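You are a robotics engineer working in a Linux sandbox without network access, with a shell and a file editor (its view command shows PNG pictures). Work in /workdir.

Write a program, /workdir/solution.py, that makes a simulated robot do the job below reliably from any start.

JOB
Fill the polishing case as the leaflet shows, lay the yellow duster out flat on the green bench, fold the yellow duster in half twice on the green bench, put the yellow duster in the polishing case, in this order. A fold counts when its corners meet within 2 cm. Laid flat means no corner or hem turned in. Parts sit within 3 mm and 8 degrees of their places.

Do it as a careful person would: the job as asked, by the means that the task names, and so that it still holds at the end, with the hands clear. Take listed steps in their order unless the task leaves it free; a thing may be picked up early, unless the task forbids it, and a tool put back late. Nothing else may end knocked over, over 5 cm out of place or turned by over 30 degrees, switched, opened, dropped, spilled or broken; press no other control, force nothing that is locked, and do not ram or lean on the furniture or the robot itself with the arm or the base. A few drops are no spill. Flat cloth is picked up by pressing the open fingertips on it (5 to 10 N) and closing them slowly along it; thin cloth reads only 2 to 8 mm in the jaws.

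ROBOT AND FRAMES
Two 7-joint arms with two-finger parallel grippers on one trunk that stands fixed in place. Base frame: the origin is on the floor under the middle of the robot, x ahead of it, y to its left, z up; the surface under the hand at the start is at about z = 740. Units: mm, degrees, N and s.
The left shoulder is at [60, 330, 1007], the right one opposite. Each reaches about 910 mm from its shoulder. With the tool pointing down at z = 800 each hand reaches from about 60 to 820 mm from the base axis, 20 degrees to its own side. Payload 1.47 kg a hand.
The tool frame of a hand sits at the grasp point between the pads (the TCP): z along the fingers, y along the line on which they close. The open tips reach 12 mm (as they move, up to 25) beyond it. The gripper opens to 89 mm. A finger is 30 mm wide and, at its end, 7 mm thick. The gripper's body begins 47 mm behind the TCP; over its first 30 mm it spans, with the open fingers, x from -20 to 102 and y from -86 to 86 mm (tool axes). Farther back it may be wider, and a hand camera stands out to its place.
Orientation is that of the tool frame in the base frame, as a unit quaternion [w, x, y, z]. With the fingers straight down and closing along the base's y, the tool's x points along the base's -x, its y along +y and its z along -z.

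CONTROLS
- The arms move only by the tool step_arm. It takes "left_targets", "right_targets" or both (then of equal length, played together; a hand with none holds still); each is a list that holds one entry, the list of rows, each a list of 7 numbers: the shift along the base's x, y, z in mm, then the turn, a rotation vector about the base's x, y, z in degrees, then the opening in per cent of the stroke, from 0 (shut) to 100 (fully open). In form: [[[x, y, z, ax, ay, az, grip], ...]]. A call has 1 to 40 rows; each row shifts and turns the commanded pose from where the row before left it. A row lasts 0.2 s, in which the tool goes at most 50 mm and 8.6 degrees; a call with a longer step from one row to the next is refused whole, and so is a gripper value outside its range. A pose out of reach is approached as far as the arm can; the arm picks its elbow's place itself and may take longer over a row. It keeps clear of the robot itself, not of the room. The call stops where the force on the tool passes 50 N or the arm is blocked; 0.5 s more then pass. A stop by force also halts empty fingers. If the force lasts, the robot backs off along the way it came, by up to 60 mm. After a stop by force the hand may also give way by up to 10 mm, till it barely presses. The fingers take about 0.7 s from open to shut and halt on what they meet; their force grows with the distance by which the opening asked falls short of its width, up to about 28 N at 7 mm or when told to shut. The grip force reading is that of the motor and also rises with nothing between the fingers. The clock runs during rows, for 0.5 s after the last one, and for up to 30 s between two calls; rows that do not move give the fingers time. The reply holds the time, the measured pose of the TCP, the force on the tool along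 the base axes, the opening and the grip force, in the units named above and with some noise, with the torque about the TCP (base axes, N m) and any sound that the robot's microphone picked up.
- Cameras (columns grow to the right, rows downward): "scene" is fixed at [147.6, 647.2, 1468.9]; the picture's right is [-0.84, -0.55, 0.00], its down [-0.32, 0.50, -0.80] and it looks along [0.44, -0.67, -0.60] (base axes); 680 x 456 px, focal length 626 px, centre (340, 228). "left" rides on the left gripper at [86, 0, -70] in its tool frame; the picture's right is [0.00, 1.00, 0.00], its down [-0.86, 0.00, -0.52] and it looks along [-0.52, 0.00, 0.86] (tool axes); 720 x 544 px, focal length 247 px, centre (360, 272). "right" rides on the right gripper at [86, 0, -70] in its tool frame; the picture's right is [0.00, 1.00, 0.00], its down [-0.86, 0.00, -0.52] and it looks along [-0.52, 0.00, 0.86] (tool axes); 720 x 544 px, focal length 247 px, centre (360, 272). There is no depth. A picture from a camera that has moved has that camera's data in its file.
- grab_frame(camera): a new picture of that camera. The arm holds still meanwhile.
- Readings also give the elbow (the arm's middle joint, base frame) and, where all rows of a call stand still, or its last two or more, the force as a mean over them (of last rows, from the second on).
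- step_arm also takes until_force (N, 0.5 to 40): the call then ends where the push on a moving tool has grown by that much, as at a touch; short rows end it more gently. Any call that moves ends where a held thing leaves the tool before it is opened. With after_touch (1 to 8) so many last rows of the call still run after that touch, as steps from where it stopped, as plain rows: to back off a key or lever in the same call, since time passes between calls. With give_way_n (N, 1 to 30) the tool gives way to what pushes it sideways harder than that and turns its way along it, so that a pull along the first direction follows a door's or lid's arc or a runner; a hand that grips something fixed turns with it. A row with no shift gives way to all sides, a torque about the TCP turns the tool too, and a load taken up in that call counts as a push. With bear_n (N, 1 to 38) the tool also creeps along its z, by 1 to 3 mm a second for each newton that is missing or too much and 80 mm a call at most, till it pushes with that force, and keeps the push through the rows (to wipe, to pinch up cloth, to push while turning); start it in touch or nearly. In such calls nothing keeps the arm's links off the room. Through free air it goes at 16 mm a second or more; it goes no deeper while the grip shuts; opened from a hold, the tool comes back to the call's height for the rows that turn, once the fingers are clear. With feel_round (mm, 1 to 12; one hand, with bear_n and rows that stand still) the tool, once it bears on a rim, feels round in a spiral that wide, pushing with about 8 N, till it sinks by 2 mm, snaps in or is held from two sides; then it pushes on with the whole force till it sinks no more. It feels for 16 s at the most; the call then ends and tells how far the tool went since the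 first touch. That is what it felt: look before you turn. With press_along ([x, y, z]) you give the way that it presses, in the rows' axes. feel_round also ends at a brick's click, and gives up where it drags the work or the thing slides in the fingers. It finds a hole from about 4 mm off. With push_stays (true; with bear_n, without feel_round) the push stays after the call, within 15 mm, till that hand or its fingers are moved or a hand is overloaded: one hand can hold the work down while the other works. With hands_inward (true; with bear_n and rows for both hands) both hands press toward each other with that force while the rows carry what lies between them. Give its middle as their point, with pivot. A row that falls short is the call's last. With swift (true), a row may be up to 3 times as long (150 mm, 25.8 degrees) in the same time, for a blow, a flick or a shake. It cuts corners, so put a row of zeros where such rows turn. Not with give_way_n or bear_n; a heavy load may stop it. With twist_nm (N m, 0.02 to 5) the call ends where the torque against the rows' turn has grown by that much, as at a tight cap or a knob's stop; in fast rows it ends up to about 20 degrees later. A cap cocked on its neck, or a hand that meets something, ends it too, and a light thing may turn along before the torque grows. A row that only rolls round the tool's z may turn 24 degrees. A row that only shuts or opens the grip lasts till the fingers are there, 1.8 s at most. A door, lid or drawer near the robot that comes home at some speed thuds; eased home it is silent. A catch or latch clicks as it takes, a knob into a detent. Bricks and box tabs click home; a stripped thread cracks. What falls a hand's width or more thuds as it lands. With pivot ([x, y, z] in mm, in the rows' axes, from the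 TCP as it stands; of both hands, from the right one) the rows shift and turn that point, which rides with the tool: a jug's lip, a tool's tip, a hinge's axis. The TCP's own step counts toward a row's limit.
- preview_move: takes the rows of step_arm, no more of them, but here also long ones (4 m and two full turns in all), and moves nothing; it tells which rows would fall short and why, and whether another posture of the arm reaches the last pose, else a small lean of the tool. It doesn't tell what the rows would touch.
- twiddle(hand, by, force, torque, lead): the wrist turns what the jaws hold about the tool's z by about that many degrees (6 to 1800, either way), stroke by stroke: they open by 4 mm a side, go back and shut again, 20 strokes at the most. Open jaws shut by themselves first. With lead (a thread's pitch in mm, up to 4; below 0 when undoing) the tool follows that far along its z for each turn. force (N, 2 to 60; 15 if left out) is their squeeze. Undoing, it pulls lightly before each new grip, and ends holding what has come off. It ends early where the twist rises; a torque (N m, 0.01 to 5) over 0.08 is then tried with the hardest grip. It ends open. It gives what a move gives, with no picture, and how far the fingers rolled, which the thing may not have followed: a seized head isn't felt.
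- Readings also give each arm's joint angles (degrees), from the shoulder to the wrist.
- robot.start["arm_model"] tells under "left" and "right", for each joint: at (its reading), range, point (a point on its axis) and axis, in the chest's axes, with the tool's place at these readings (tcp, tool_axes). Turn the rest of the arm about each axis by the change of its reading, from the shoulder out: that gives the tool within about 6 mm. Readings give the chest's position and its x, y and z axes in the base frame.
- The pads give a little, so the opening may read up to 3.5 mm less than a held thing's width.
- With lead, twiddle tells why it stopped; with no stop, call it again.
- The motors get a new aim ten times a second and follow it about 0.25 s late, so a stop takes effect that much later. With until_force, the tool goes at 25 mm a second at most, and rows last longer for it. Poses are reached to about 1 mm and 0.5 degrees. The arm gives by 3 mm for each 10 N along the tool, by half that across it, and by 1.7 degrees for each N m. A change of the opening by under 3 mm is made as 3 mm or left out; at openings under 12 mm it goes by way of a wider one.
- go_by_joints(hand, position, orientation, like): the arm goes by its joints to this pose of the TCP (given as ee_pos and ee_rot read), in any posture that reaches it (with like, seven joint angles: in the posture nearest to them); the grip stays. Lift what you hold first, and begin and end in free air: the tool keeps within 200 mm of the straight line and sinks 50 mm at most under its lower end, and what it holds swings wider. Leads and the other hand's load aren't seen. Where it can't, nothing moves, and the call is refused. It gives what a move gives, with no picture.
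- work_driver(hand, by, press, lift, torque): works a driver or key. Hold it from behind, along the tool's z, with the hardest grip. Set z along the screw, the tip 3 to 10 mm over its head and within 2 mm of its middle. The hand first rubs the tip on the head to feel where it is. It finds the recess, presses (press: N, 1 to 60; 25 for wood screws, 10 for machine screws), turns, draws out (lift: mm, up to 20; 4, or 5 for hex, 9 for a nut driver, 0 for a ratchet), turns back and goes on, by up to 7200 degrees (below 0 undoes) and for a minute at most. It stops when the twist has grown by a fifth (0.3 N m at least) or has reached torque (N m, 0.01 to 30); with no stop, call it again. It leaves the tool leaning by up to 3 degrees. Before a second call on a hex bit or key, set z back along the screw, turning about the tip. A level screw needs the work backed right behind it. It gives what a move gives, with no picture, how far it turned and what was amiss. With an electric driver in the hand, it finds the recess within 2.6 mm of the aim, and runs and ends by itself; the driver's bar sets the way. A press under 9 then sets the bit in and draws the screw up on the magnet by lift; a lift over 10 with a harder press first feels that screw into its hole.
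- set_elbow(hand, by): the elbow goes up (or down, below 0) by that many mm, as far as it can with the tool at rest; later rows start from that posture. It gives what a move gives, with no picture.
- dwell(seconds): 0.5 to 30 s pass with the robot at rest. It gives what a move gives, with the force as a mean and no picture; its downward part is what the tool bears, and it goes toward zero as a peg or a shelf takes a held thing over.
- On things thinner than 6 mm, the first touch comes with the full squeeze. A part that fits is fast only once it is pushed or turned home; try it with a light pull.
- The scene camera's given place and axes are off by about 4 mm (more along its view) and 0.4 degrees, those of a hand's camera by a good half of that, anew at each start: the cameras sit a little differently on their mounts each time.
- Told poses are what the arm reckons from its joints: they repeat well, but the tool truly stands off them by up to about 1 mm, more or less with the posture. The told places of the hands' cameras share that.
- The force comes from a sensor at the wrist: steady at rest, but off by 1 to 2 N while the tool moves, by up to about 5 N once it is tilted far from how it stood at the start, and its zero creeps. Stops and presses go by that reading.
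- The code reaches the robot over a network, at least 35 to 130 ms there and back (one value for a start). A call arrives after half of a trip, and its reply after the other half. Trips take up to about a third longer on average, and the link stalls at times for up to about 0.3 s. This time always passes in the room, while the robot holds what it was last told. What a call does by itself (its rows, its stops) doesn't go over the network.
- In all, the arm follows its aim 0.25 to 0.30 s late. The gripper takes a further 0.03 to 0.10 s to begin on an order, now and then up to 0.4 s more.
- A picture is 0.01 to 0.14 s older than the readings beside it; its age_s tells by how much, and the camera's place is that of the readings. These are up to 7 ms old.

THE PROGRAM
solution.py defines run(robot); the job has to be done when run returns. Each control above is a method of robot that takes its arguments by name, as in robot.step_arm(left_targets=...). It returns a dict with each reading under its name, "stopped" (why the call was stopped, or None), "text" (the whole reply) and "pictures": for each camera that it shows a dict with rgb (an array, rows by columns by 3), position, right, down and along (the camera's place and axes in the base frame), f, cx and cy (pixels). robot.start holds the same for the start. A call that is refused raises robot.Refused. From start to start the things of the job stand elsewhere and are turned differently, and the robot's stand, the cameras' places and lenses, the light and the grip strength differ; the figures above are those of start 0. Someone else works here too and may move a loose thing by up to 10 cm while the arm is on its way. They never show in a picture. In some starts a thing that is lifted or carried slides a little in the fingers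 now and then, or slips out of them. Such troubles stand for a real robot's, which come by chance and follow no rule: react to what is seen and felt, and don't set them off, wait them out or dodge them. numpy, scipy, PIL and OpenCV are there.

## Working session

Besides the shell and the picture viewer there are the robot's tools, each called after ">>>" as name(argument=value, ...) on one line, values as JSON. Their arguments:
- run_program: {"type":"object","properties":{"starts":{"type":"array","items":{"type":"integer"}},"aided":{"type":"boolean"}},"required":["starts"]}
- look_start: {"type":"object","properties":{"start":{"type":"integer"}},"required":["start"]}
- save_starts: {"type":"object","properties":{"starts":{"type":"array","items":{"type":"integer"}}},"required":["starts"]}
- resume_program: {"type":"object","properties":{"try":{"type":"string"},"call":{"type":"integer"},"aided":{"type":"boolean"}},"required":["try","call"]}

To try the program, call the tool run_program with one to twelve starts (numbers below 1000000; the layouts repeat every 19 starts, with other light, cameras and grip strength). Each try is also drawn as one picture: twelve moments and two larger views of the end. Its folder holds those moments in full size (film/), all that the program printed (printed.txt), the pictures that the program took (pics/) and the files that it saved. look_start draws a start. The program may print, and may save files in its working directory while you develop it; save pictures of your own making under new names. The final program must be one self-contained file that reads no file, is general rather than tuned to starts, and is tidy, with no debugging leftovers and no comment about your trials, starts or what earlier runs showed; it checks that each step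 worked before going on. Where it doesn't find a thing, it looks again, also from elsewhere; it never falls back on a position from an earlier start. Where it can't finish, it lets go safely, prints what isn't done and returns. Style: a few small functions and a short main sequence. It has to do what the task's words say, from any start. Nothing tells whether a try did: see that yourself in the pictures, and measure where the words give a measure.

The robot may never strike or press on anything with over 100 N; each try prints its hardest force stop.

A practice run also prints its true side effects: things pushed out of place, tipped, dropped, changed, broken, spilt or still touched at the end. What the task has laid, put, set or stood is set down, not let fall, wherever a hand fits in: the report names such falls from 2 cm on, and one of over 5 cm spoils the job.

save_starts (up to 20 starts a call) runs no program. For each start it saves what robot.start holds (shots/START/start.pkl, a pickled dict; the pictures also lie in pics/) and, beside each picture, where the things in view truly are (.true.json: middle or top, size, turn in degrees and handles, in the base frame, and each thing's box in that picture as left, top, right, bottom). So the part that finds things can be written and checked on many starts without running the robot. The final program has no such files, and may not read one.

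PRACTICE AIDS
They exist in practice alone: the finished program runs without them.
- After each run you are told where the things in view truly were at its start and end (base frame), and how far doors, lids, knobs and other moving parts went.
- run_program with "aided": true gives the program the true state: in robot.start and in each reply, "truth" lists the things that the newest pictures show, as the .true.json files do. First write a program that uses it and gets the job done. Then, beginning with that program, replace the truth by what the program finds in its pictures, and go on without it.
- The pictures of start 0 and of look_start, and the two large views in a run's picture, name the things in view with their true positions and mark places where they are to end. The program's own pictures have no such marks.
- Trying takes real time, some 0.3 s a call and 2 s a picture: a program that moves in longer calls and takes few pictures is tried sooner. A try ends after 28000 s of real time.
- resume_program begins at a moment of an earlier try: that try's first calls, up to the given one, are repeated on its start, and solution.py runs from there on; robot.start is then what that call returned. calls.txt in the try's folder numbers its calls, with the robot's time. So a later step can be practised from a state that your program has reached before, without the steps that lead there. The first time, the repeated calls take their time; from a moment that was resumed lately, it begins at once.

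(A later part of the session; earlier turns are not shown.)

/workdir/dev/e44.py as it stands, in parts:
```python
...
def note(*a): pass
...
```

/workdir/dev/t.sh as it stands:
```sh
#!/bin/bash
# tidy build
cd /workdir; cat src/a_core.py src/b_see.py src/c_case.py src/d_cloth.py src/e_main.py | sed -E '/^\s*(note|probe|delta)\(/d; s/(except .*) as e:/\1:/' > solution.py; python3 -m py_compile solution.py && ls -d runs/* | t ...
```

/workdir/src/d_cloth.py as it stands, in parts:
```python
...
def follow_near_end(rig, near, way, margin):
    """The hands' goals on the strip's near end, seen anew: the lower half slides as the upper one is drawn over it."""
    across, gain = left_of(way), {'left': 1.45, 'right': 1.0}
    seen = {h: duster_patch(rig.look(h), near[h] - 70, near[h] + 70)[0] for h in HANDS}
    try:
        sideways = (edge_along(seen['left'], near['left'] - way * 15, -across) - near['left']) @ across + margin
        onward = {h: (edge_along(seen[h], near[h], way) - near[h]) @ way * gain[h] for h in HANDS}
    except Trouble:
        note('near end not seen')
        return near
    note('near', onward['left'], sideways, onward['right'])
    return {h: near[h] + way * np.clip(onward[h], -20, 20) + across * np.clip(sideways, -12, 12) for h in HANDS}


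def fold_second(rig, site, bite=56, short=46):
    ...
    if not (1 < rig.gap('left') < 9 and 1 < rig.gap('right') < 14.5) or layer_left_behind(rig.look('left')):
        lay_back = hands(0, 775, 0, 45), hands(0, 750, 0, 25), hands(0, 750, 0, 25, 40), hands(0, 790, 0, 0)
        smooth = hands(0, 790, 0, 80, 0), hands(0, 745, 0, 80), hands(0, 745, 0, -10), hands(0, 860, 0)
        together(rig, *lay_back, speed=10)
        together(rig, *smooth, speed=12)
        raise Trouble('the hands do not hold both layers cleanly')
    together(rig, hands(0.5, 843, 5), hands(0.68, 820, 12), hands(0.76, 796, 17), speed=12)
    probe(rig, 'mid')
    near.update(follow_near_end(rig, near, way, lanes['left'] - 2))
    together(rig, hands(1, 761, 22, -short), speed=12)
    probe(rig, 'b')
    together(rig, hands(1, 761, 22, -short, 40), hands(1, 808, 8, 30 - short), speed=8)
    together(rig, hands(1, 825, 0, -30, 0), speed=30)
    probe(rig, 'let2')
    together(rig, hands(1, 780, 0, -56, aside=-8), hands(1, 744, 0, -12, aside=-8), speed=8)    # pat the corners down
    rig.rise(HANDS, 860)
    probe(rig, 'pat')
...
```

```bash
cd /workdir; python3 - <<'E'
p='src/d_cloth.py'
s=open(p).read()
s=s.replace("""        note('near end not seen')
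        return near
""","""        note('near end not seen')
        return near
    onward['left'] -= 0.6 * sideways + 1        # an end that has swung aside looks further on than it is
""")
s=s.replace("lanes['left'] - 2))","lanes['left'] - 4))")
open(p,'w').write(s)
E
dev/t.sh; awk 'length>120' solution.py; grep -nE "note|probe|delta" solution.py; cp solution.py dev/final_e.py; cp -r src dev/src_e; sed -n 1,400p src/d_cloth.py
```

```text
runs/215_start401

# ---------------------------------------------------------------- the duster

SIDE = 300.0        # the duster's edge
BITE = 48.0         # length of cloth that a pinch gathers
OFF_MIDDLE = 22.0   # the folded duster is carried this far from an edge's middle, toward its corners
SKEW = 4.0          # it is turned this much at the bench's end, so that its loose corners stand out least


class Site:
    """Where the duster is laid out (its near right corner) and where its folded strip goes (the middle)."""

    def __init__(self, rig, case):
        y = case.pose[1]
        view = rig.look_from('right', (case.front + 100, y + 130), 1040, 90)
        lane = grid((case.front + 45, y + 60), (case.front + 110, y + 300), BENCH + 8)
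        taken = np.median(view.sample(tint(view, 'green'), lane), axis=0) < 0.3
        self.front, self.free_from = case.front, lane[0, taken, 1].max(initial=y + 150) + 5
        x = np.clip(case.front + 40, 285, 375)
        self.corner = np.array([x, max(self.free_from + 30, -60)])
        self.strip = np.array([max(x + 160, 475), max(self.free_from + 65, -25) + 75])


def yellow(rgb):
    """Above 0 on the duster; below 0 on the green bench, on wood and on grey things."""
    r, g, b = np.moveaxis(rgb, -1, 0)
    return (np.minimum(r, 1.7 * g - 0.7 * r) - b) / (r + g + b + 30) - 0.09


def duster_patch(view, low, high, z=BENCH + 2):
    """The duster's silhouette within a box, as points a millimetre apart, and whether all of it shows."""
    points = grid(low, high, z)
    score = view.sample(yellow(cv2.GaussianBlur(view.rgb, (0, 0), 0.7)), points, outside=-1)
    mask = ndimage.binary_opening(score > 0, iterations=2)
    labels, _ = ndimage.label(mask | ndimage.binary_closing(mask, iterations=4))    # bridges the sheen on a ridge
    votes = np.bincount(labels[score > 0.06], minlength=2)[1:]
    if votes.max() < min(2500, 0.03 * score.size):
        return None, False
    patch = ndimage.binary_fill_holes(labels == votes.argmax() + 1)
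    patch = ndimage.binary_dilation(patch, iterations=4, mask=patch | (score > 0))
    columns, rows = view.pixels(points[patch]).T
    height, width = view.rgb.shape[:2]
    whole = min(columns.min(), rows.min(), width - columns.max(), 0.56 * height - rows.max()) > 3
    return points[patch][:, :2], whole


def find_duster(rig, site, guess, height=450, yaw=270):
    """Look at the duster from above until all of it is in the picture."""
    others = [site.corner + (300, 400), site.corner + (150, 100), site.corner + (300, 200)]
    for _ in range(5):
        view = rig.look_down('left', guess, height, yaw)
        patch, whole = duster_patch(view, (site.front - 25, site.free_from), site.corner + (720, 620))
        if whole:
            return patch
        if patch is None and not others:
            break
        guess = others.pop() if patch is None else (patch.min(0) + patch.max(0)) / 2
        height = min(height + 50, 520)
    raise Trouble('the duster is not to be seen')


def corners_of(patch):
    """The four corners of a silhouette, anticlockwise from the near right one."""
    hull = cv2.approxPolyDP(cv2.convexHull(patch.astype(np.float32)), 3, True)[:, 0].astype(float)
    bulk = [np.mean(np.linalg.norm(patch - p, axis=1) < 25) * len(patch) / (np.pi * 25 ** 2) for p in hull]

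    def merit(pick):
        return cv2.contourArea(hull[list(pick)].astype(np.float32)) * (1 - np.mean([bulk[i] for i in pick]))

    if len(hull) < 4:
        raise Trouble('the duster shows no four corners')
    corners = hull[list(max(itertools.combinations(range(len(hull)), 4), key=merit))]
    return np.roll(corners, -corners.sum(1).argmin(), axis=0)


def inside(patch, corner):
    """A spot for the fingertips just inside a corner."""
    return corner + 28 * unit(patch[np.linalg.norm(patch - corner, axis=1) < 35].mean(0) - corner)


def edge_along(patch, start, direction, width=12):
    """The silhouette's last point on the line from start in that direction."""
    offsets = np.empty((0, 2)) if patch is None else patch - start
    lane = offsets[np.abs(offsets @ left_of(direction)) < width] @ direction
    if not len(lane):
        raise Trouble('the duster has lost its shape')
    return start + direction * np.sort(lane)[-min(len(lane), 6)]


def slide(rig, strokes):
    """Press the shut fingertips on the cloth and draw it from one spot to another."""
    rig.move({h: [pose(a, 860, REST[h][3], gap=0), pose(a, BENCH + 4)] for h, (a, _) in strokes.items()})
    rig.press(strokes, 4)
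    rig.move({h: [pose(b)] for h, (_, b) in strokes.items()}, speed=12, bear_n=4)
    rig.rise(strokes, 860)


def lay_flat(rig, site):
    """Draw the corners out to those of a square until the duster covers all of it. Returns its silhouette."""
    square = site.corner + np.array([(0, 0), (SIDE, 0), (SIDE, SIDE), (0, SIDE)])
    spots = square + 20 * np.array([(1, 1), (-1, 1), (-1, -1), (1, -1)])
    guess = site.corner + (330, 350)
    for _ in range(12):
        patch = find_duster(rig, site, guess)
        corners = corners_of(patch)
        off = np.linalg.norm(corners - square, axis=1)
        sides = np.linalg.norm(corners - np.roll(corners, 1, axis=0), axis=1)
        if off.max() < 14 and sides.min() > SIDE - 10 and len(patch) > 0.955 * SIDE ** 2:
            return patch
        grips = np.array([inside(patch, c) for c in corners])
        goals = np.where(off[:, None] < 25, grips + square - corners, spots)
        if np.linalg.norm(grips[0] - SHOULDER['right']) > 670:
            slide(rig, {'left': (grips[0], spots[0] + (60, 40))})
            guess = spots[0] + (170, 150)
            continue
        left, right = (3, 0) if off[[0, 3]].max() > min(15, off[[1, 2]].max()) else (2, 1)
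        slide(rig, {'left': (grips[left], goals[left]), 'right': (grips[right], goals[right])})
        park(rig, 'right')
        guess = square.mean(0)
    raise Trouble('the duster does not lie flat')


def measure_flat(rig, site, patch):
    """The flat duster's silhouette, freed of the left camera's offset by two opposite looks."""
    one, other = (find_duster(rig, site, patch.mean(0), 400, yaw) for yaw in (90, 270))
    rig.calibrate('left', 90, one.mean(0), other.mean(0))
    return other + (one.mean(0) - other.mean(0)) / 2


def check_size(patch, length, width, slack=32):
    sides = sorted(cv2.minAreaRect(patch.astype(np.float32))[1])
    if np.abs(np.subtract(sides, (width, length))).max() > slack or len(patch) < 0.85 * length * width:
        raise Trouble(f'the duster measures {sides[1]:.0f} by {sides[0]:.0f} mm')


def closing(start, slip=0.0, until=15, step=6, steepest=5):
    """Waypoints on which the jaws close slowly from this pose; the hand goes `slip` mm along its closing line."""
    gaps = [*np.arange(start[6] - step, until, -step)] + [0, 0, 0] * (until <= 15)
    along = left_of(toward(start[3])) * slip / start[6]
    tilts = [np.clip(start[5] * (start[6] + 7) / (g + 7), -steepest, steepest) for g in gaps]
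    return [pose(start[:2] + along * (start[6] - g), KEEP, start[3], start[4], t, g) for g, t in zip(gaps, tilts)]


def pinch(rig, starts, force, slips=None):
    """Set the open fingertips on the cloth, press and gather it between them. Returns the jaws' gaps."""
    rig.move({h: [pose(p, BENCH + 50, *p[3:]), pose(p, BENCH + 3 + 0.26 * p[4], *p[3:])] for h, p in starts.items()})
    rig.press(starts, force)
    rig.move({h: closing(p, slips[h] if slips else 0) for h, p in starts.items()}, bear_n=force)
    return [rig.gap(h) for h in starts]


def together(rig, *stages, **options):
    """Move both hands; each stage is a pair of poses, left and right."""
    return rig.move(dict(zip(HANDS, zip(*stages))), **options)


def fold_first(rig, site):
    """Lift the flat duster by its middle line, turn it, and lay it down with the fold toward the case."""
    patch = measure_flat(rig, site, lay_flat(rig, site))
    corners = corners_of(patch)
    ends = (corners[2] + corners[3]) / 2, (corners[0] + corners[1]) / 2
    line = unit(ends[0] - ends[1])
    ends = edge_along(patch, ends[0], line) - 19 * line, edge_along(patch, ends[1], -line) + 19 * line
    middle = (ends[0] + ends[1]) / 2 + 2 * left_of(line)       # the upper half lands a little long
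    half = np.linalg.norm(ends[0] - ends[1]) / 2

    def hands(xy, z, angle, gap=KEEP, tilt=0):
        return [pose(xy + side * half * toward(angle), z, angle + 180, 0, tilt * (side < 0), gap) for side in (1, -1)]

    start, angle = heading(line), 8.0
    across = -left_of(toward(angle))
    crease = site.strip + 75 * across
    hang = crease - 230 * across
    for hand, over in zip(HANDS, hands(middle, 940, start)):
        rig.unwind(hand, over)
    together(rig, hands(middle, 900, start, BITE))
    if not all(1 < gap < 3.6 for gap in pinch(rig, dict(zip(HANDS, hands(middle, BENCH, start, BITE))), 7)):
        raise Trouble('the pinch did not raise one clean ridge')
    together(rig, *[hands(middle + (hang - middle) * k, 905, start + (angle - start) * k)
                    for k in np.linspace(0, 1, 6)], speed=20)
    together(rig, *[hands(crease - across * s, z, angle, tilt=tilt) for s, z, tilt in
                    ((230, 905, 0), (230, 892, 0), (120, 870, 0), (30, 800, -20), (0, 758, -25))], speed=30)
    together(rig, hands(crease, 758, angle, 40, -25), speed=15)
    together(rig, hands(crease + across * 15, 820, angle, tilt=-15), speed=30)
    together(rig, [pose(site.strip + (60, 130), 960, 270), pose(site.strip + (-100, -150), 960, 100)])


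def find_strip(rig, site):
    """The silhouette of the duster folded once. If it has been pushed away, it is first drawn back smooth."""
    patch = find_duster(rig, site, site.strip, 300)
    stray = patch[:, 0].mean() - site.strip[0]
    if stray > 20:
        end = patch[patch[:, 0] < patch[:, 0].min() + 80].mean(0)
        shove(rig, 'left', pose(end, BENCH, 180, gap=70), pose(end - (stray, 0), yaw=180))
        patch = find_duster(rig, site, site.strip, 300)
    check_size(patch, SIDE, SIDE / 2)
    return patch


def layer_left_behind(view):
    """Whether cloth shows beyond the left hand's fingers, which have lifted the strip's end and moved on."""
    column = int(view.centre[0]) + 25
    return np.sum(yellow(view.rgb[150:330, column:column + 90]) > 0.06) > 100


def follow_near_end(rig, near, way, margin):
    """The hands' goals on the strip's near end, seen anew: the lower half slides as the upper one is drawn over it."""
    across, gain = left_of(way), {'left': 1.45, 'right': 1.0}
    seen = {h: duster_patch(rig.look(h), near[h] - 70, near[h] + 70)[0] for h in HANDS}
    try:
        sideways = (edge_along(seen['left'], near['left'] - way * 15, -across) - near['left']) @ across + margin
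        onward = {h: (edge_along(seen[h], near[h], way) - near[h]) @ way * gain[h] for h in HANDS}
    except Trouble:
        note('near end not seen')
        return near
    onward['left'] -= 0.6 * sideways + 1        # an end that has swung aside looks further on than it is
    note('near', onward['left'], sideways, onward['right'])
    return {h: near[h] + way * np.clip(onward[h], -20, 20) + across * np.clip(sideways, -12, 12) for h in HANDS}


def fold_second(rig, site, bite=56, short=46):
    """Take the strip's far end, both layers, and lay it over on the near end."""
    patch = find_strip(rig, site)
    corners = corners_of(patch)
    way = unit(corners[3] - corners[2])
    across = left_of(way)
    width = (edge_along(patch, corners[2] + way * 30, across) - corners[2]) @ across
    lanes = {'left': 25, 'right': width - 22}
    far = {h: edge_along(patch, corners[2] + across * lanes[h], -way, 15) for h in HANDS}
    near = {h: edge_along(patch, corners[3] + across * lanes[h], way) for h in HANDS}
    probe(rig, 'b0', corners, far['left'], near['left'], far['right'], near['right'])
    yaw = {'left': heading(across), 'right': heading(-across)}
    lean, ahead = {'left': 0, 'right': 10}, {'left': -1, 'right': 1}

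    def hands(share, z, tilt, more=0.0, gap=KEEP, spread=5, aside=0):
        """Poses at that share of the way, `more` mm further on, pointing back by tilt."""
        return [pose(far[h] + (near[h] - far[h]) * share + way * more + across * aside, z,
                     yaw[h], lean[h] + spread, -tilt * ahead[h], gap) for h in HANDS]

    starts = dict(zip(HANDS, hands(0, BENCH, 0, bite / 2 - 3, bite, 0)))
    starts['left'][5] = -1.9
    for hand, p in starts.items():
        rig.unwind(hand, pose(p[:2] - toward(p[3]) * 100, 940, p[3]))
    rig.move({h: [pose(p[:2] - toward(p[3]) * 40, 860, *p[3:])] for h, p in starts.items()})
    slips = {h: ahead[h] * bite / 2 for h in HANDS}
    if pinch(rig, starts, 11, slips)[0] > 9:    # a short upper layer wedges the jaws: undo that and take more of it
        rig.go('left', *closing(starts['left'], slips['left'])[-4::-1], bear_n=11)
        pinch(rig, {'left': starts['left'] + np.pad(6 * way, (0, 5))}, 11, slips)
    together(rig, hands(0, 790, 0, bite + 8), hands(0.32, 830, 0), speed=12)
    probe(rig, 'lift2')
    if not (1 < rig.gap('left') < 9 and 1 < rig.gap('right') < 14.5) or layer_left_behind(rig.look('left')):
        lay_back = hands(0, 775, 0, 45), hands(0, 750, 0, 25), hands(0, 750, 0, 25, 40), hands(0, 790, 0, 0)
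        smooth = hands(0, 790, 0, 80, 0), hands(0, 745, 0, 80), hands(0, 745, 0, -10), hands(0, 860, 0)
        together(rig, *lay_back, speed=10)
        together(rig, *smooth, speed=12)
        raise Trouble('the hands do not hold both layers cleanly')
    together(rig, hands(0.5, 843, 5), hands(0.68, 820, 12), hands(0.76, 796, 17), speed=12)
    probe(rig, 'mid')
    near.update(follow_near_end(rig, near, way, lanes['left'] - 4))
    together(rig, hands(1, 761, 22, -short), speed=12)
    probe(rig, 'b')
    together(rig, hands(1, 761, 22, -short, 40), hands(1, 808, 8, 30 - short), speed=8)
    together(rig, hands(1, 825, 0, -30, 0), speed=30)
    probe(rig, 'let2')
    together(rig, hands(1, 780, 0, -56, aside=-8), hands(1, 744, 0, -12, aside=-8), speed=8)    # pat the corners down
    rig.rise(HANDS, 860)
    probe(rig, 'pat')
    rig.go('right', pose(near['right'] + across * 100, 900, yaw['right']))
    park(rig, 'right')
    park(rig, 'left')


def bench_corner(rig, site):
    """The near left corner of the green top."""
    corner = np.array([site.front, site.corner[1] + 500])
    for _ in range(5):
        view = rig.look_from('left', corner + (70, -30), 950, 270)
        points = grid(corner - (40, 200), corner + (100, 55), BENCH)
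        green = view.sample(tint(view, 'green'), points) > 0.4
        guess, corner = corner, np.array([points[green.mean(1) > 0.2, 0, 0].min(initial=corner[0] + 100),
                                          points[0, green.mean(0) > 0.4, 1].max(initial=corner[1] - 200)])
        if np.linalg.norm(corner - guess) < 25:
            return corner
    raise Trouble('the end of the bench is not to be seen')


def hang_over(rig, site, goal):
    """Slide the folded duster till the middle of its open left edge is at the goal. Returns where that is."""
    guess = site.strip - (70, 0)
    for slack in range(6, 16, 2):
        patch = find_duster(rig, site, guess, 300)
        check_size(patch, SIDE / 2, SIDE / 2)
        corners = corners_of(patch)
        out = unit(corners[2] + corners[3] - corners[0] - corners[1])
        edge = edge_along(patch, corners.mean(0), out, 40)
        note('edge', edge - goal, heading(out))
        if np.linalg.norm(edge - goal) < slack + 3 and abs(heading(out) - 90 - SKEW) < slack:
            return edge
        end = pose(goal - 62 * toward(90 + SKEW), yaw=270 + SKEW)
        shove(rig, 'left', pose(edge - 62 * out, BENCH, heading(-out), gap=70), end)
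        guess = goal - (0, 75)
    raise Trouble('the folded duster does not slide to the end of the bench')


def slanted(xy, z, tilt, gap=KEEP, yaw=180):
    """A pose that points to the right and down, with the hand's body swung toward the robot."""
    return pose(xy, z, yaw, -24, tilt, gap)


def take_packet(rig, site):
    """Let the folded duster stand out over the bench's end, take all its layers by their faces and lift it."""
    corner = bench_corner(rig, site)
    edge = hang_over(rig, site, corner + (73, 37))
    grip = np.array([edge[0] - OFF_MIDDLE, corner[1] + 10])
    probe(rig, 'hung')
    rig.unwind('left', slanted(grip + (-35, 80), 860, 50))
    rig.go('left', slanted(grip + (-22, 50), BENCH + 5, 82, 60), stay(), speed=30)
    if rig.go('left', slanted(grip, BENCH - 2, 82), until_force=8):
        raise Trouble('there is no room beside the bench')
    probe(rig, 'in')
    rig.go('left', *[stay(gap) for gap in (45, 30, 15, 0, 0)])
    probe(rig, 'shut')
    if not 2 < rig.gap('left') < 8:
        rig.go('left', stay(60), stay(), slanted(grip + (-22, 50), BENCH + 5, 82))
        raise Trouble('the fingers did not get the folded duster')
    lift = slanted(grip, 770, 70), slanted(grip + (5, -20), 840, 50), slanted(grip + (40, -45), 920, 42)
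    rig.go('left', *lift, speed=15)
    probe(rig, 'lifted')
    rig.go('left', slanted((480, min(grip[1] - 100, 300)), 920, 42), speed=30)      # wide of the shoulder


def put_in_case(rig, case):
    """Trail the hanging packet out over the compartment's floor, and draw the fingers off it."""
    def over(left, height, gap=KEEP):
        return slanted(case.at(5 - OFF_MIDDLE, -48 - left), FLOOR + height, 42, gap, case.pose[3] - SKEW)

    rig.go('left', over(-40, 185), speed=30)
    rig.go('left', over(-54, 155), over(-46, 122), over(-16, 88), over(15, 52), over(35, 28), over(45, 16), speed=12)
    probe(rig, 'laid')
    rig.go('left', over(41, 21, 16), over(41, 21), over(79, 51), over(95, 120), speed=8)
    park(rig, 'left')


def check_in_case(rig, case):
    """See that the duster lies within the compartment; if not, slide it toward the middle."""
    middle = case.at(0, -48)
    for _ in range(3):
        view = rig.look_from('right', case.at(0, -20), 950, 90)
        patch, _ = duster_patch(view, middle - 200, middle + 200, FLOOR + 4)
        if patch is None:
            break
        off = (patch.min(0) + patch.max(0)) / 2 - middle
        note('in case', patch.min(0) - middle, patch.max(0) - middle)
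        if np.abs(patch - middle).max() < 98:
            return
        start = middle + np.clip(off, -35, 35) / 2
        shove(rig, 'right', pose(start, FLOOR, 90, gap=70), pose(start - np.clip(off, -60, 60), yaw=90))
    raise Trouble('the duster does not lie within the case')
```

>>> run_program(starts=[402,403,404,405,406,407,408,409,410,411])

```text
start 402: the program ran to its end; ended at 510 s after 297 calls; force stops 0; side effects: none; picture: runs/216_start402/film.png
truly, at the start (base frame, mm): white compound bar middle [306.0, -245.0, 783.0], turned 136.0 degrees; red compound bar middle [339.0, -62.0, 783.0], turned -1.0 degrees; blue compound bar middle [295.0, -202.0, 783.0], turned -176.0 degrees; hard buffing wheel middle [306.0, -356.0, 762.0], turned 93.0 degrees; yellow duster middle [582.0, 387.0, 753.0], its own corners [[479.0, 299.0, 741.0], [695.0, 329.0, 741.0], [672.0, 485.0, 741.0], [472.0, 459.0, 741.0]], 40% lying open; green bench top [645.0, -142.0, 740.0], turned -90.0 degrees; polishing case top [484.0, -168.0, 758.0], turned -90.0 degrees; polishing case middle [484.0, -215.0, 779.0], turned -90.0 degrees; polishing board middle [442.0, -215.0, 746.0], turned -90.0 degrees; polishing leaflet middle [766.0, -94.0, 873.0], turned -91.0 degrees
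truly, at the end (base frame, mm): white compound bar middle [408.0, -313.0, 805.0], turned 90.0 degrees; red compound bar middle [448.0, -312.0, 805.0], turned -90.0 degrees; blue compound bar middle [488.0, -313.0, 805.0], turned 90.0 degrees; hard buffing wheel middle [546.0, -312.0, 784.0], turned 105.0 degrees; yellow duster middle [491.0, -157.0, 766.0], its own corners [[418.0, -88.0, 759.0], [431.0, -94.0, 759.0], [494.0, -93.0, 763.0], [485.0, -92.0, 765.0]], 23% lying open; green bench top [645.0, -142.0, 740.0], turned -90.0 degrees; polishing case top [484.0, -167.0, 758.0], turned -90.0 degrees; polishing case middle [484.0, -215.0, 779.0], turned -90.0 degrees; polishing board middle [442.0, -215.0, 746.0], turned -90.0 degrees; red tape gun middle [644.0, 629.0, 769.0], turned 10.0 degrees
truly, parts that move: brown carton back bottom flap turns from 90 (shut) to 0 (open) degrees: 0 at the start, 0 to 0 on the way, 0 at the end; brown carton back wall turns from 90 (shut) to 0 (open) degrees: 178 at the start, 178 to 178 on the way, 178 at the end

start 403: the program ran to its end; ended at 557 s after 335 calls; force stops 0; side effects: none; picture: runs/216_start403/film.png
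truly, at the start (base frame, mm): white compound bar middle [398.0, -209.0, 783.0], turned -22.0 degrees; red compound bar middle [407.0, -101.0, 783.0], turned 65.0 degrees; blue compound bar middle [426.0, -266.0, 783.0], turned -4.0 degrees; hard buffing wheel middle [404.0, -334.0, 762.0], turned -163.0 degrees; yellow duster middle [707.0, 368.0, 753.0], its own corners [[590.0, 298.0, 741.0], [807.0, 291.0, 741.0], [812.0, 448.0, 741.0], [611.0, 457.0, 741.0]], 39% lying open; green bench top [745.0, -142.0, 740.0], turned -90.0 degrees; polishing case top [584.0, -168.0, 758.0], turned -90.0 degrees; polishing case middle [584.0, -215.0, 779.0], turned -90.0 degrees; polishing board middle [542.0, -215.0, 746.0], turned -90.0 degrees; polishing leaflet middle [857.0, -187.0, 873.0], turned -88.0 degrees
truly, at the end (base frame, mm): white compound bar middle [507.0, -312.0, 805.0], turned -90.0 degrees; blue compound bar middle [588.0, -313.0, 805.0], turned -90.0 degrees; hard buffing wheel middle [645.0, -313.0, 784.0], turned -157.0 degrees; yellow duster middle [588.0, -168.0, 762.0], its own corners [[517.0, -90.0, 759.0], [528.0, -93.0, 759.0], [520.0, -103.0, 769.0], [520.0, -102.0, 768.0]], 27% lying open; green bench top [745.0, -142.0, 740.0], turned -90.0 degrees; polishing case top [584.0, -167.0, 758.0], turned -90.0 degrees; polishing case middle [584.0, -215.0, 779.0], turned -90.0 degrees

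start 404: the program ran to its end; ended at 498 s after 290 calls; force stops 0; side effects: none; picture: runs/216_start404/film.png
truly, at the start (base frame, mm): white compound bar middle [340.0, -250.0, 783.0], turned -78.0 degrees; red compound bar middle [324.0, -108.0, 783.0], turned -90.0 degrees; blue compound bar middle [334.0, -201.0, 783.0], turned -146.0 degrees; hard buffing wheel middle [298.0, -312.0, 762.0], turned 99.0 degrees; yellow duster middle [607.0, 356.0, 753.0], its own corners [[511.0, 260.0, 741.0], [724.0, 306.0, 741.0], [690.0, 459.0, 741.0], [493.0, 420.0, 741.0]], 40% lying open; green bench top [645.0, -92.0, 740.0], turned -90.0 degrees; polishing case top [484.0, -117.0, 758.0], turned -90.0 degrees; polishing case middle [484.0, -165.0, 779.0], turned -90.0 degrees; polishing board middle [442.0, -165.0, 746.0], turned -90.0 degrees; polishing leaflet middle [756.0, -65.0, 873.0], turned -88.0 degrees
truly, at the end (base frame, mm): white compound bar middle [409.0, -261.0, 805.0], turned -89.0 degrees; red compound bar middle [449.0, -261.0, 805.0], turned -89.0 degrees; blue compound bar middle [489.0, -262.0, 805.0], turned -90.0 degrees; hard buffing wheel middle [547.0, -261.0, 784.0], turned 87.0 degrees; yellow duster middle [491.0, -116.0, 762.0], its own corners [[417.0, -46.0, 759.0], [428.0, -48.0, 759.0], [422.0, -43.0, 763.0], [418.0, -43.0, 760.0]], 28% lying open; polishing case top [485.0, -116.0, 758.0], turned -90.0 degrees; polishing case middle [485.0, -163.0, 779.0], turned -90.0 degrees
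truly, parts that move: brown carton back bottom flap turns from 90 (shut) to 0 (open) degrees: 0 at the start, 0 to 0 on the way, 0 at the end; brown carton back wall turns from 90 (shut) to 0 (open) degrees: 178 at the start, 178 to 178 on the way, 178 at the end

start 405: the program ran to its end; ended at 619 s after 351 calls; force stops 0; side effects: none; picture: runs/216_start405/film.png
truly, at the start (base frame, mm): white compound bar middle [315.0, -63.0, 783.0], turned -171.0 degrees; red compound bar middle [292.0, -115.0, 783.0], turned -5.0 degrees; blue compound bar middle [342.0, -275.0, 783.0], turned -145.0 degrees; hard buffing wheel middle [313.0, -385.0, 759.0], turned -111.0 degrees; yellow duster middle [638.0, 332.0, 753.0], its own corners [[510.0, 289.0, 741.0], [721.0, 237.0, 741.0], [758.0, 389.0, 741.0], [563.0, 440.0, 741.0]], 40% lying open; green bench top [645.0, -142.0, 740.0], turned -90.0 degrees; polishing case top [484.0, -167.0, 758.0], turned -90.0 degrees; polishing case middle [484.0, -215.0, 779.0], turned -90.0 degrees; polishing board middle [442.0, -215.0, 746.0], turned -90.0 degrees
truly, at the end (base frame, mm): white compound bar middle [408.0, -311.0, 805.0], turned 90.0 degrees; red compound bar middle [449.0, -311.0, 805.0], turned -90.0 degrees; blue compound bar middle [489.0, -311.0, 805.0], turned -89.0 degrees; hard buffing wheel middle [546.0, -310.0, 784.0], turned 11.0 degrees; yellow duster middle [486.0, -164.0, 761.0], its own corners [[413.0, -85.0, 759.0], [421.0, -94.0, 759.0], [426.0, -98.0, 767.0], [422.0, -85.0, 767.0]], 27% lying open; green bench top [645.0, -142.0, 740.0], turned -90.0 degrees; polishing case top [484.0, -166.0, 758.0], turned -90.0 degrees; polishing case middle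 [484.0, -213.0, 779.0], turned -90.0 degrees; polishing board middle [442.0, -215.0, 746.0], turned -90.0 degrees; red tape gun middle [644.0, 629.0, 769.0], turned 10.0 degrees

start 406: the program ran to its end; ended at 873 s after 474 calls; force stops 0; side effects: none; picture: runs/216_start406/film.png
truly, at the start (base frame, mm): white compound bar middle [397.0, -202.0, 783.0], turned 176.0 degrees; red compound bar middle [410.0, -279.0, 783.0], turned -64.0 degrees; blue compound bar middle [393.0, -362.0, 783.0], turned -172.0 degrees; hard buffing wheel middle [398.0, -419.0, 762.0], turned -7.0 degrees; yellow duster middle [734.0, 222.0, 753.0], its own corners [[621.0, 147.0, 741.0], [839.0, 150.0, 741.0], [836.0, 307.0, 741.0], [635.0, 307.0, 741.0]], 39% lying open; green bench top [745.0, -242.0, 740.0], turned -90.0 degrees; polishing case top [584.0, -267.0, 758.0], turned -90.0 degrees; polishing board middle [542.0, -315.0, 746.0], turned -90.0 degrees; polishing case middle [584.0, -315.0, 779.0], turned -90.0 degrees
truly, at the end (base frame, mm): white compound bar middle [507.0, -413.0, 805.0], turned 90.0 degrees; red compound bar middle [547.0, -412.0, 805.0], turned -90.0 degrees; blue compound bar middle [588.0, -412.0, 805.0], turned -90.0 degrees; hard buffing wheel middle [645.0, -412.0, 784.0], turned 2.0 degrees; yellow duster middle [590.0, -266.0, 763.0], its own corners [[523.0, -189.0, 759.0], [530.0, -192.0, 759.0], [513.0, -210.0, 762.0], [514.0, -197.0, 762.0]], 27% lying open; green bench top [745.0, -242.0, 740.0], turned -90.0 degrees; polishing case top [584.0, -267.0, 758.0], turned -90.0 degrees; polishing case middle [584.0, -315.0, 779.0], turned -90.0 degrees; polishing board middle [542.0, -315.0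, 746.0], turned -90.0 degrees

start 407: the program ran to its end; ended at 681 s after 400 calls; force stops 0; side effects: none; picture: runs/216_start407/film.png
truly, at the start (base frame, mm): white compound bar middle [330.0, -94.0, 771.0], turned -107.0 degrees; red compound bar middle [389.0, -179.0, 783.0], turned 99.0 degrees; blue compound bar middle [386.0, -483.0, 751.0], turned -168.0 degrees; hard buffing wheel middle [325.0, -301.0, 757.0], turned 22.0 degrees; yellow duster middle [606.0, 318.0, 753.0], its own corners [[489.0, 249.0, 741.0], [706.0, 240.0, 741.0], [712.0, 397.0, 741.0], [511.0, 408.0, 741.0]], 40% lying open; green bench top [695.0, -192.0, 740.0], turned -90.0 degrees; polishing case top [534.0, -217.0, 758.0], turned -90.0 degrees; polishing board middle [492.0, -265.0, 746.0], turned -90.0 degrees; polishing case middle [534.0, -265.0, 779.0], turned -90.0 degrees
truly, at the end (base frame, mm): white compound bar middle [468.0, -365.0, 805.0], turned -92.0 degrees; red compound bar middle [508.0, -367.0, 805.0], turned 88.0 degrees; blue compound bar middle [548.0, -368.0, 805.0], turned -91.0 degrees; hard buffing wheel middle [606.0, -370.0, 784.0], turned 50.0 degrees; yellow duster middle [552.0, -218.0, 761.0], its own corners [[477.0, -135.0, 759.0], [494.0, -140.0, 759.0], [492.0, -151.0, 767.0], [486.0, -151.0, 763.0]], 29% lying open; green bench top [695.0, -192.0, 740.0], turned -90.0 degrees; polishing case top [549.0, -223.0, 758.0], turned -92.0 degrees; polishing case middle [547.0, -270.0, 779.0], turned -92.0 degrees; polishing board middle [506.0, -269.0, 746.0], turned -92.0 degrees; red tape gun middle [694.0, 579.0, 769.0], turned 10.0 degrees

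start 408: the program ran to its end; ended at 503 s after 291 calls; force stops 0; side effects: none; picture: runs/216_start408/film.png
truly, at the start (base frame, mm): white compound bar middle [448.0, -257.0, 783.0], turned -87.0 degrees; red compound bar middle [393.0, -157.0, 783.0], turned -35.0 degrees; blue compound bar middle [405.0, -292.0, 783.0], turned -54.0 degrees; hard buffing wheel middle [395.0, -387.0, 762.0], turned -78.0 degrees; yellow duster middle [701.0, 299.0, 753.0], its own corners [[593.0, 216.0, 741.0], [810.0, 234.0, 741.0], [796.0, 390.0, 741.0], [596.0, 377.0, 741.0]], 40% lying open; green bench top [745.0, -192.0, 740.0], turned -90.0 degrees; polishing case top [584.0, -217.0, 758.0], turned -90.0 degrees; polishing board middle [542.0, -265.0, 746.0], turned -90.0 degrees; polishing case middle [584.0, -265.0, 779.0], turned -90.0 degrees
truly, at the end (base frame, mm): white compound bar middle [508.0, -362.0, 805.0], turned -91.0 degrees; red compound bar middle [548.0, -362.0, 805.0], turned -90.0 degrees; blue compound bar middle [588.0, -362.0, 805.0], turned -91.0 degrees; hard buffing wheel middle [646.0, -362.0, 784.0], turned -74.0 degrees; yellow duster middle [591.0, -220.0, 762.0], its own corners [[511.0, -150.0, 759.0], [520.0, -155.0, 759.0], [527.0, -148.0, 762.0], [523.0, -146.0, 761.0]], 27% lying open; green bench top [745.0, -192.0, 740.0], turned -90.0 degrees; polishing case middle [584.0, -265.0, 779.0], turned -90.0 degrees; polishing board middle [542.0, -265.0, 746.0], turned -90.0 degrees

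start 409: the program ran to its end; ended at 661 s after 378 calls; force stops 0; side effects: none; picture: runs/216_start409/film.png
truly, at the start (base frame, mm): white compound bar middle [389.0, -192.0, 783.0], turned 29.0 degrees; red compound bar middle [354.0, -256.0, 783.0], turned 15.0 degrees; blue compound bar middle [380.0, -301.0, 783.0], turned 96.0 degrees; hard buffing wheel middle [382.0, -417.0, 762.0], turned -64.0 degrees; yellow duster middle [710.0, 309.0, 753.0], its own corners [[599.0, 231.0, 741.0], [816.0, 241.0, 741.0], [808.0, 397.0, 741.0], [607.0, 391.0, 741.0]], 39% lying open; green bench top [695.0, -192.0, 740.0], turned -90.0 degrees; polishing case top [534.0, -217.0, 758.0], turned -90.0 degrees; polishing case middle [534.0, -265.0, 779.0], turned -90.0 degrees; polishing board middle [492.0, -265.0, 746.0], turned -90.0 degrees; polishing leaflet middle [807.0, -256.0, 873.0], turned -90.0 degrees
truly, at the end (base frame, mm): white compound bar middle [459.0, -354.0, 805.0], turned 88.0 degrees; red compound bar middle [499.0, -356.0, 805.0], turned 88.0 degrees; blue compound bar middle [538.0, -357.0, 805.0], turned 88.0 degrees; hard buffing wheel middle [597.0, -359.0, 784.0], turned -47.0 degrees; yellow duster middle [547.0, -211.0, 762.0], its own corners [[476.0, -139.0, 759.0], [488.0, -141.0, 758.0], [477.0, -138.0, 765.0], [473.0, -137.0, 759.0]], 28% lying open; green bench top [695.0, -192.0, 740.0], turned -90.0 degrees; polishing case top [540.0, -212.0, 758.0], turned -92.0 degrees; polishing case middle [538.0, -260.0, 779.0], turned -92.0 degrees; polishing board middle [492.0, -265.0, 746.0], turned -90.0 degrees; red tape gun middle [694.0, 579.0, 769.0], turned 10.0 degrees
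truly, parts that move: brown carton right bottom flap turns from 90 (shut) to 0 (open) degrees: -0 at the start, -0 to -0 on the way, -0 at the end; brown carton back bottom flap turns from 90 (shut) to 0 (open) degrees: 0 at the start, 0 to 0 on the way, 0 at the end; brown carton right wall turns from 90 (shut) to 0 (open) degrees: 2 at the start, 2 to 2 on the way, 2 at the end; brown carton back wall turns from 90 (shut) to 0 (open) degrees: 178 at the start, 178 to 178 on the way, 178 at the end

start 410: the program ran to its end; ended at 427 s after 312 calls; force stops 0; side effects: lk blue on the floor; picture: runs/216_start410/film.png
truly, at the start (base frame, mm): white compound bar middle [357.0, -161.0, 783.0], turned 160.0 degrees; red compound bar middle [380.0, -300.0, 783.0], turned 72.0 degrees; blue compound bar middle [348.0, -207.0, 783.0], turned 34.0 degrees; hard buffing wheel middle [377.0, -453.0, 762.0], turned 164.0 degrees; yellow duster middle [657.0, 249.0, 753.0], its own corners [[525.0, 217.0, 741.0], [731.0, 146.0, 741.0], [781.0, 294.0, 741.0], [592.0, 363.0, 741.0]], 41% lying open; green bench top [695.0, -242.0, 740.0], turned -90.0 degrees; polishing case top [534.0, -268.0, 758.0], turned -90.0 degrees; polishing case middle [534.0, -315.0, 779.0], turned -90.0 degrees; polishing board middle [492.0, -315.0, 746.0], turned -90.0 degrees; polishing leaflet middle [804.0, -281.0, 873.0], turned -95.0 degrees
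truly, at the end (base frame, mm): white compound bar middle [357.0, -161.0, 783.0], turned 160.0 degrees; red compound bar middle [380.0, -300.0, 783.0], turned 72.0 degrees; blue compound bar middle [420.0, -257.0, 11.0], turned -96.0 degrees; hard buffing wheel middle [377.0, -453.0, 762.0], turned 164.0 degrees; yellow duster middle [657.0, 249.0, 753.0], its own corners [[525.0, 217.0, 741.0], [731.0, 146.0, 741.0], [781.0, 294.0, 741.0], [592.0, 363.0, 741.0]], 41% lying open; green bench top [695.0, -242.0, 740.0], turned -90.0 degrees; polishing case top [534.0, -268.0, 758.0], turned -90.0 degrees; red tape gun middle [694.0, 529.0, 769.0], turned 10.0 degrees
Not done: fill the case, lay the duster flat, fold it twice, put it in the case (not to be seen: blue)

start 411: the program ran to its end; ended at 503 s after 304 calls; force stops 0; side effects: none; picture: runs/216_start411/film.png
truly, at the start (base frame, mm): white compound bar middle [398.0, -114.0, 783.0], turned 48.0 degrees; red compound bar middle [349.0, -118.0, 783.0], turned -7.0 degrees; blue compound bar middle [398.0, -323.0, 783.0], turned -142.0 degrees; hard buffing wheel middle [373.0, -260.0, 762.0], turned -90.0 degrees; yellow duster middle [651.0, 336.0, 753.0], its own corners [[532.0, 270.0, 741.0], [750.0, 256.0, 741.0], [759.0, 413.0, 741.0], [558.0, 428.0, 741.0]], 39% lying open; green bench top [695.0, -92.0, 740.0], turned -90.0 degrees; polishing case top [534.0, -117.0, 758.0], turned -90.0 degrees; polishing case middle [534.0, -165.0, 779.0], turned -90.0 degrees; polishing board middle [492.0, -165.0, 746.0], turned -90.0 degrees
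truly, at the end (base frame, mm): white compound bar middle [458.0, -263.0, 805.0], turned 90.0 degrees; red compound bar middle [498.0, -263.0, 805.0], turned 91.0 degrees; blue compound bar middle [538.0, -263.0, 805.0], turned -90.0 degrees; hard buffing wheel middle [596.0, -262.0, 784.0], turned -102.0 degrees; yellow duster middle [538.0, -118.0, 762.0], its own corners [[462.0, -46.0, 760.0], [469.0, -51.0, 759.0], [470.0, -50.0, 762.0], [467.0, -46.0, 762.0]], 28% lying open; green bench top [695.0, -92.0, 740.0], turned -90.0 degrees; polishing case top [534.0, -117.0, 758.0], turned -90.0 degrees; polishing case middle [534.0, -165.0, 779.0], turned -90.0 degrees
```

```bash
cd /workdir; cat runs/216_start410/printed.txt | head -30; head -70 runs/216_start410/calls.txt | cut -c1-200; ls runs/216_start410/pics | head -40; python3 dev/e45.py 216_402 216_405 216_406 216_407 216_403
```

```text
Not done: fill the case, lay the duster flat, fold it twice, put it in the case (not to be seen: blue)
1 5.2 s go_by_joints
2 7.9 s go_by_joints
3 9.2 s step_arm
4 12.7 s step_arm
5 14.0 s step_arm
6 14.1 s grab_frame
7 17.1 s step_arm
8 21.6 s step_arm
9 22.9 s step_arm
10 23.1 s grab_frame
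11 24.0 s step_arm
12 29.9 s step_arm
13 31.1 s step_arm
14 31.4 s grab_frame
15 37.1 s step_arm
16 39.2 s step_arm
17 40.5 s step_arm
18 40.6 s grab_frame
19 42.2 s step_arm
20 44.9 s step_arm
21 46.2 s step_arm
22 46.3 s grab_frame
23 47.7 s step_arm
24 48.8 s step_arm
25 50.1 s step_arm
26 50.2 s grab_frame
27 52.1 s step_arm
28 53.7 s step_arm
29 55.0 s step_arm
30 55.1 s grab_frame
31 57.0 s step_arm
32 58.0 s step_arm
33 59.3 s step_arm
34 59.5 s grab_frame
35 60.6 s step_arm
36 62.1 s step_arm
37 63.4 s step_arm
38 63.5 s grab_frame
39 66.7 s step_arm
40 69.0 s step_arm
41 70.2 s step_arm
42 70.4 s grab_frame
43 71.8 s step_arm
44 73.9 s step_arm
45 75.2 s step_arm
46 75.3 s grab_frame
47 76.8 s step_arm
48 77.8 s step_arm
49 79.1 s step_arm
50 79.3 s grab_frame
51 81.5 s step_arm
52 82.5 s step_arm
53 83.8 s step_arm
54 84.0 s grab_frame
55 85.3 s step_arm
56 86.4 s step_arm
57 87.7 s step_arm
58 87.9 s grab_frame
59 89.5 s step_arm
60 90.8 s step_arm
61 92.1 s step_arm
62 92.2 s grab_frame
63 95.4 s step_arm
64 97.4 s step_arm
65 98.9 s step_arm
66 100.4 s step_arm
67 101.0 s step_arm
68 101.9 s step_arm
69 104.4 s step_arm
70 105.3 s go_by_joints
000_left.json
000_left.png
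000_right.json
000_right.png
000_scene.json
000_scene.png
008_right.json
008_right.png
013_right.json
013_right.png
018_right.json
018_right.png
023_right.json
023_right.png
028_right.json
028_right.png
033_right.json
033_right.png
038_right.json
038_right.png
043_right.json
043_right.png
047_right.json
047_right.png
052_right.json
052_right.png
057_right.json
057_right.png
062_right.json
062_right.png
067_right.json
067_right.png
071_right.json
071_right.png
076_right.json
076_right.png
091_right.json
091_right.png
096_right.json
096_right.png
```

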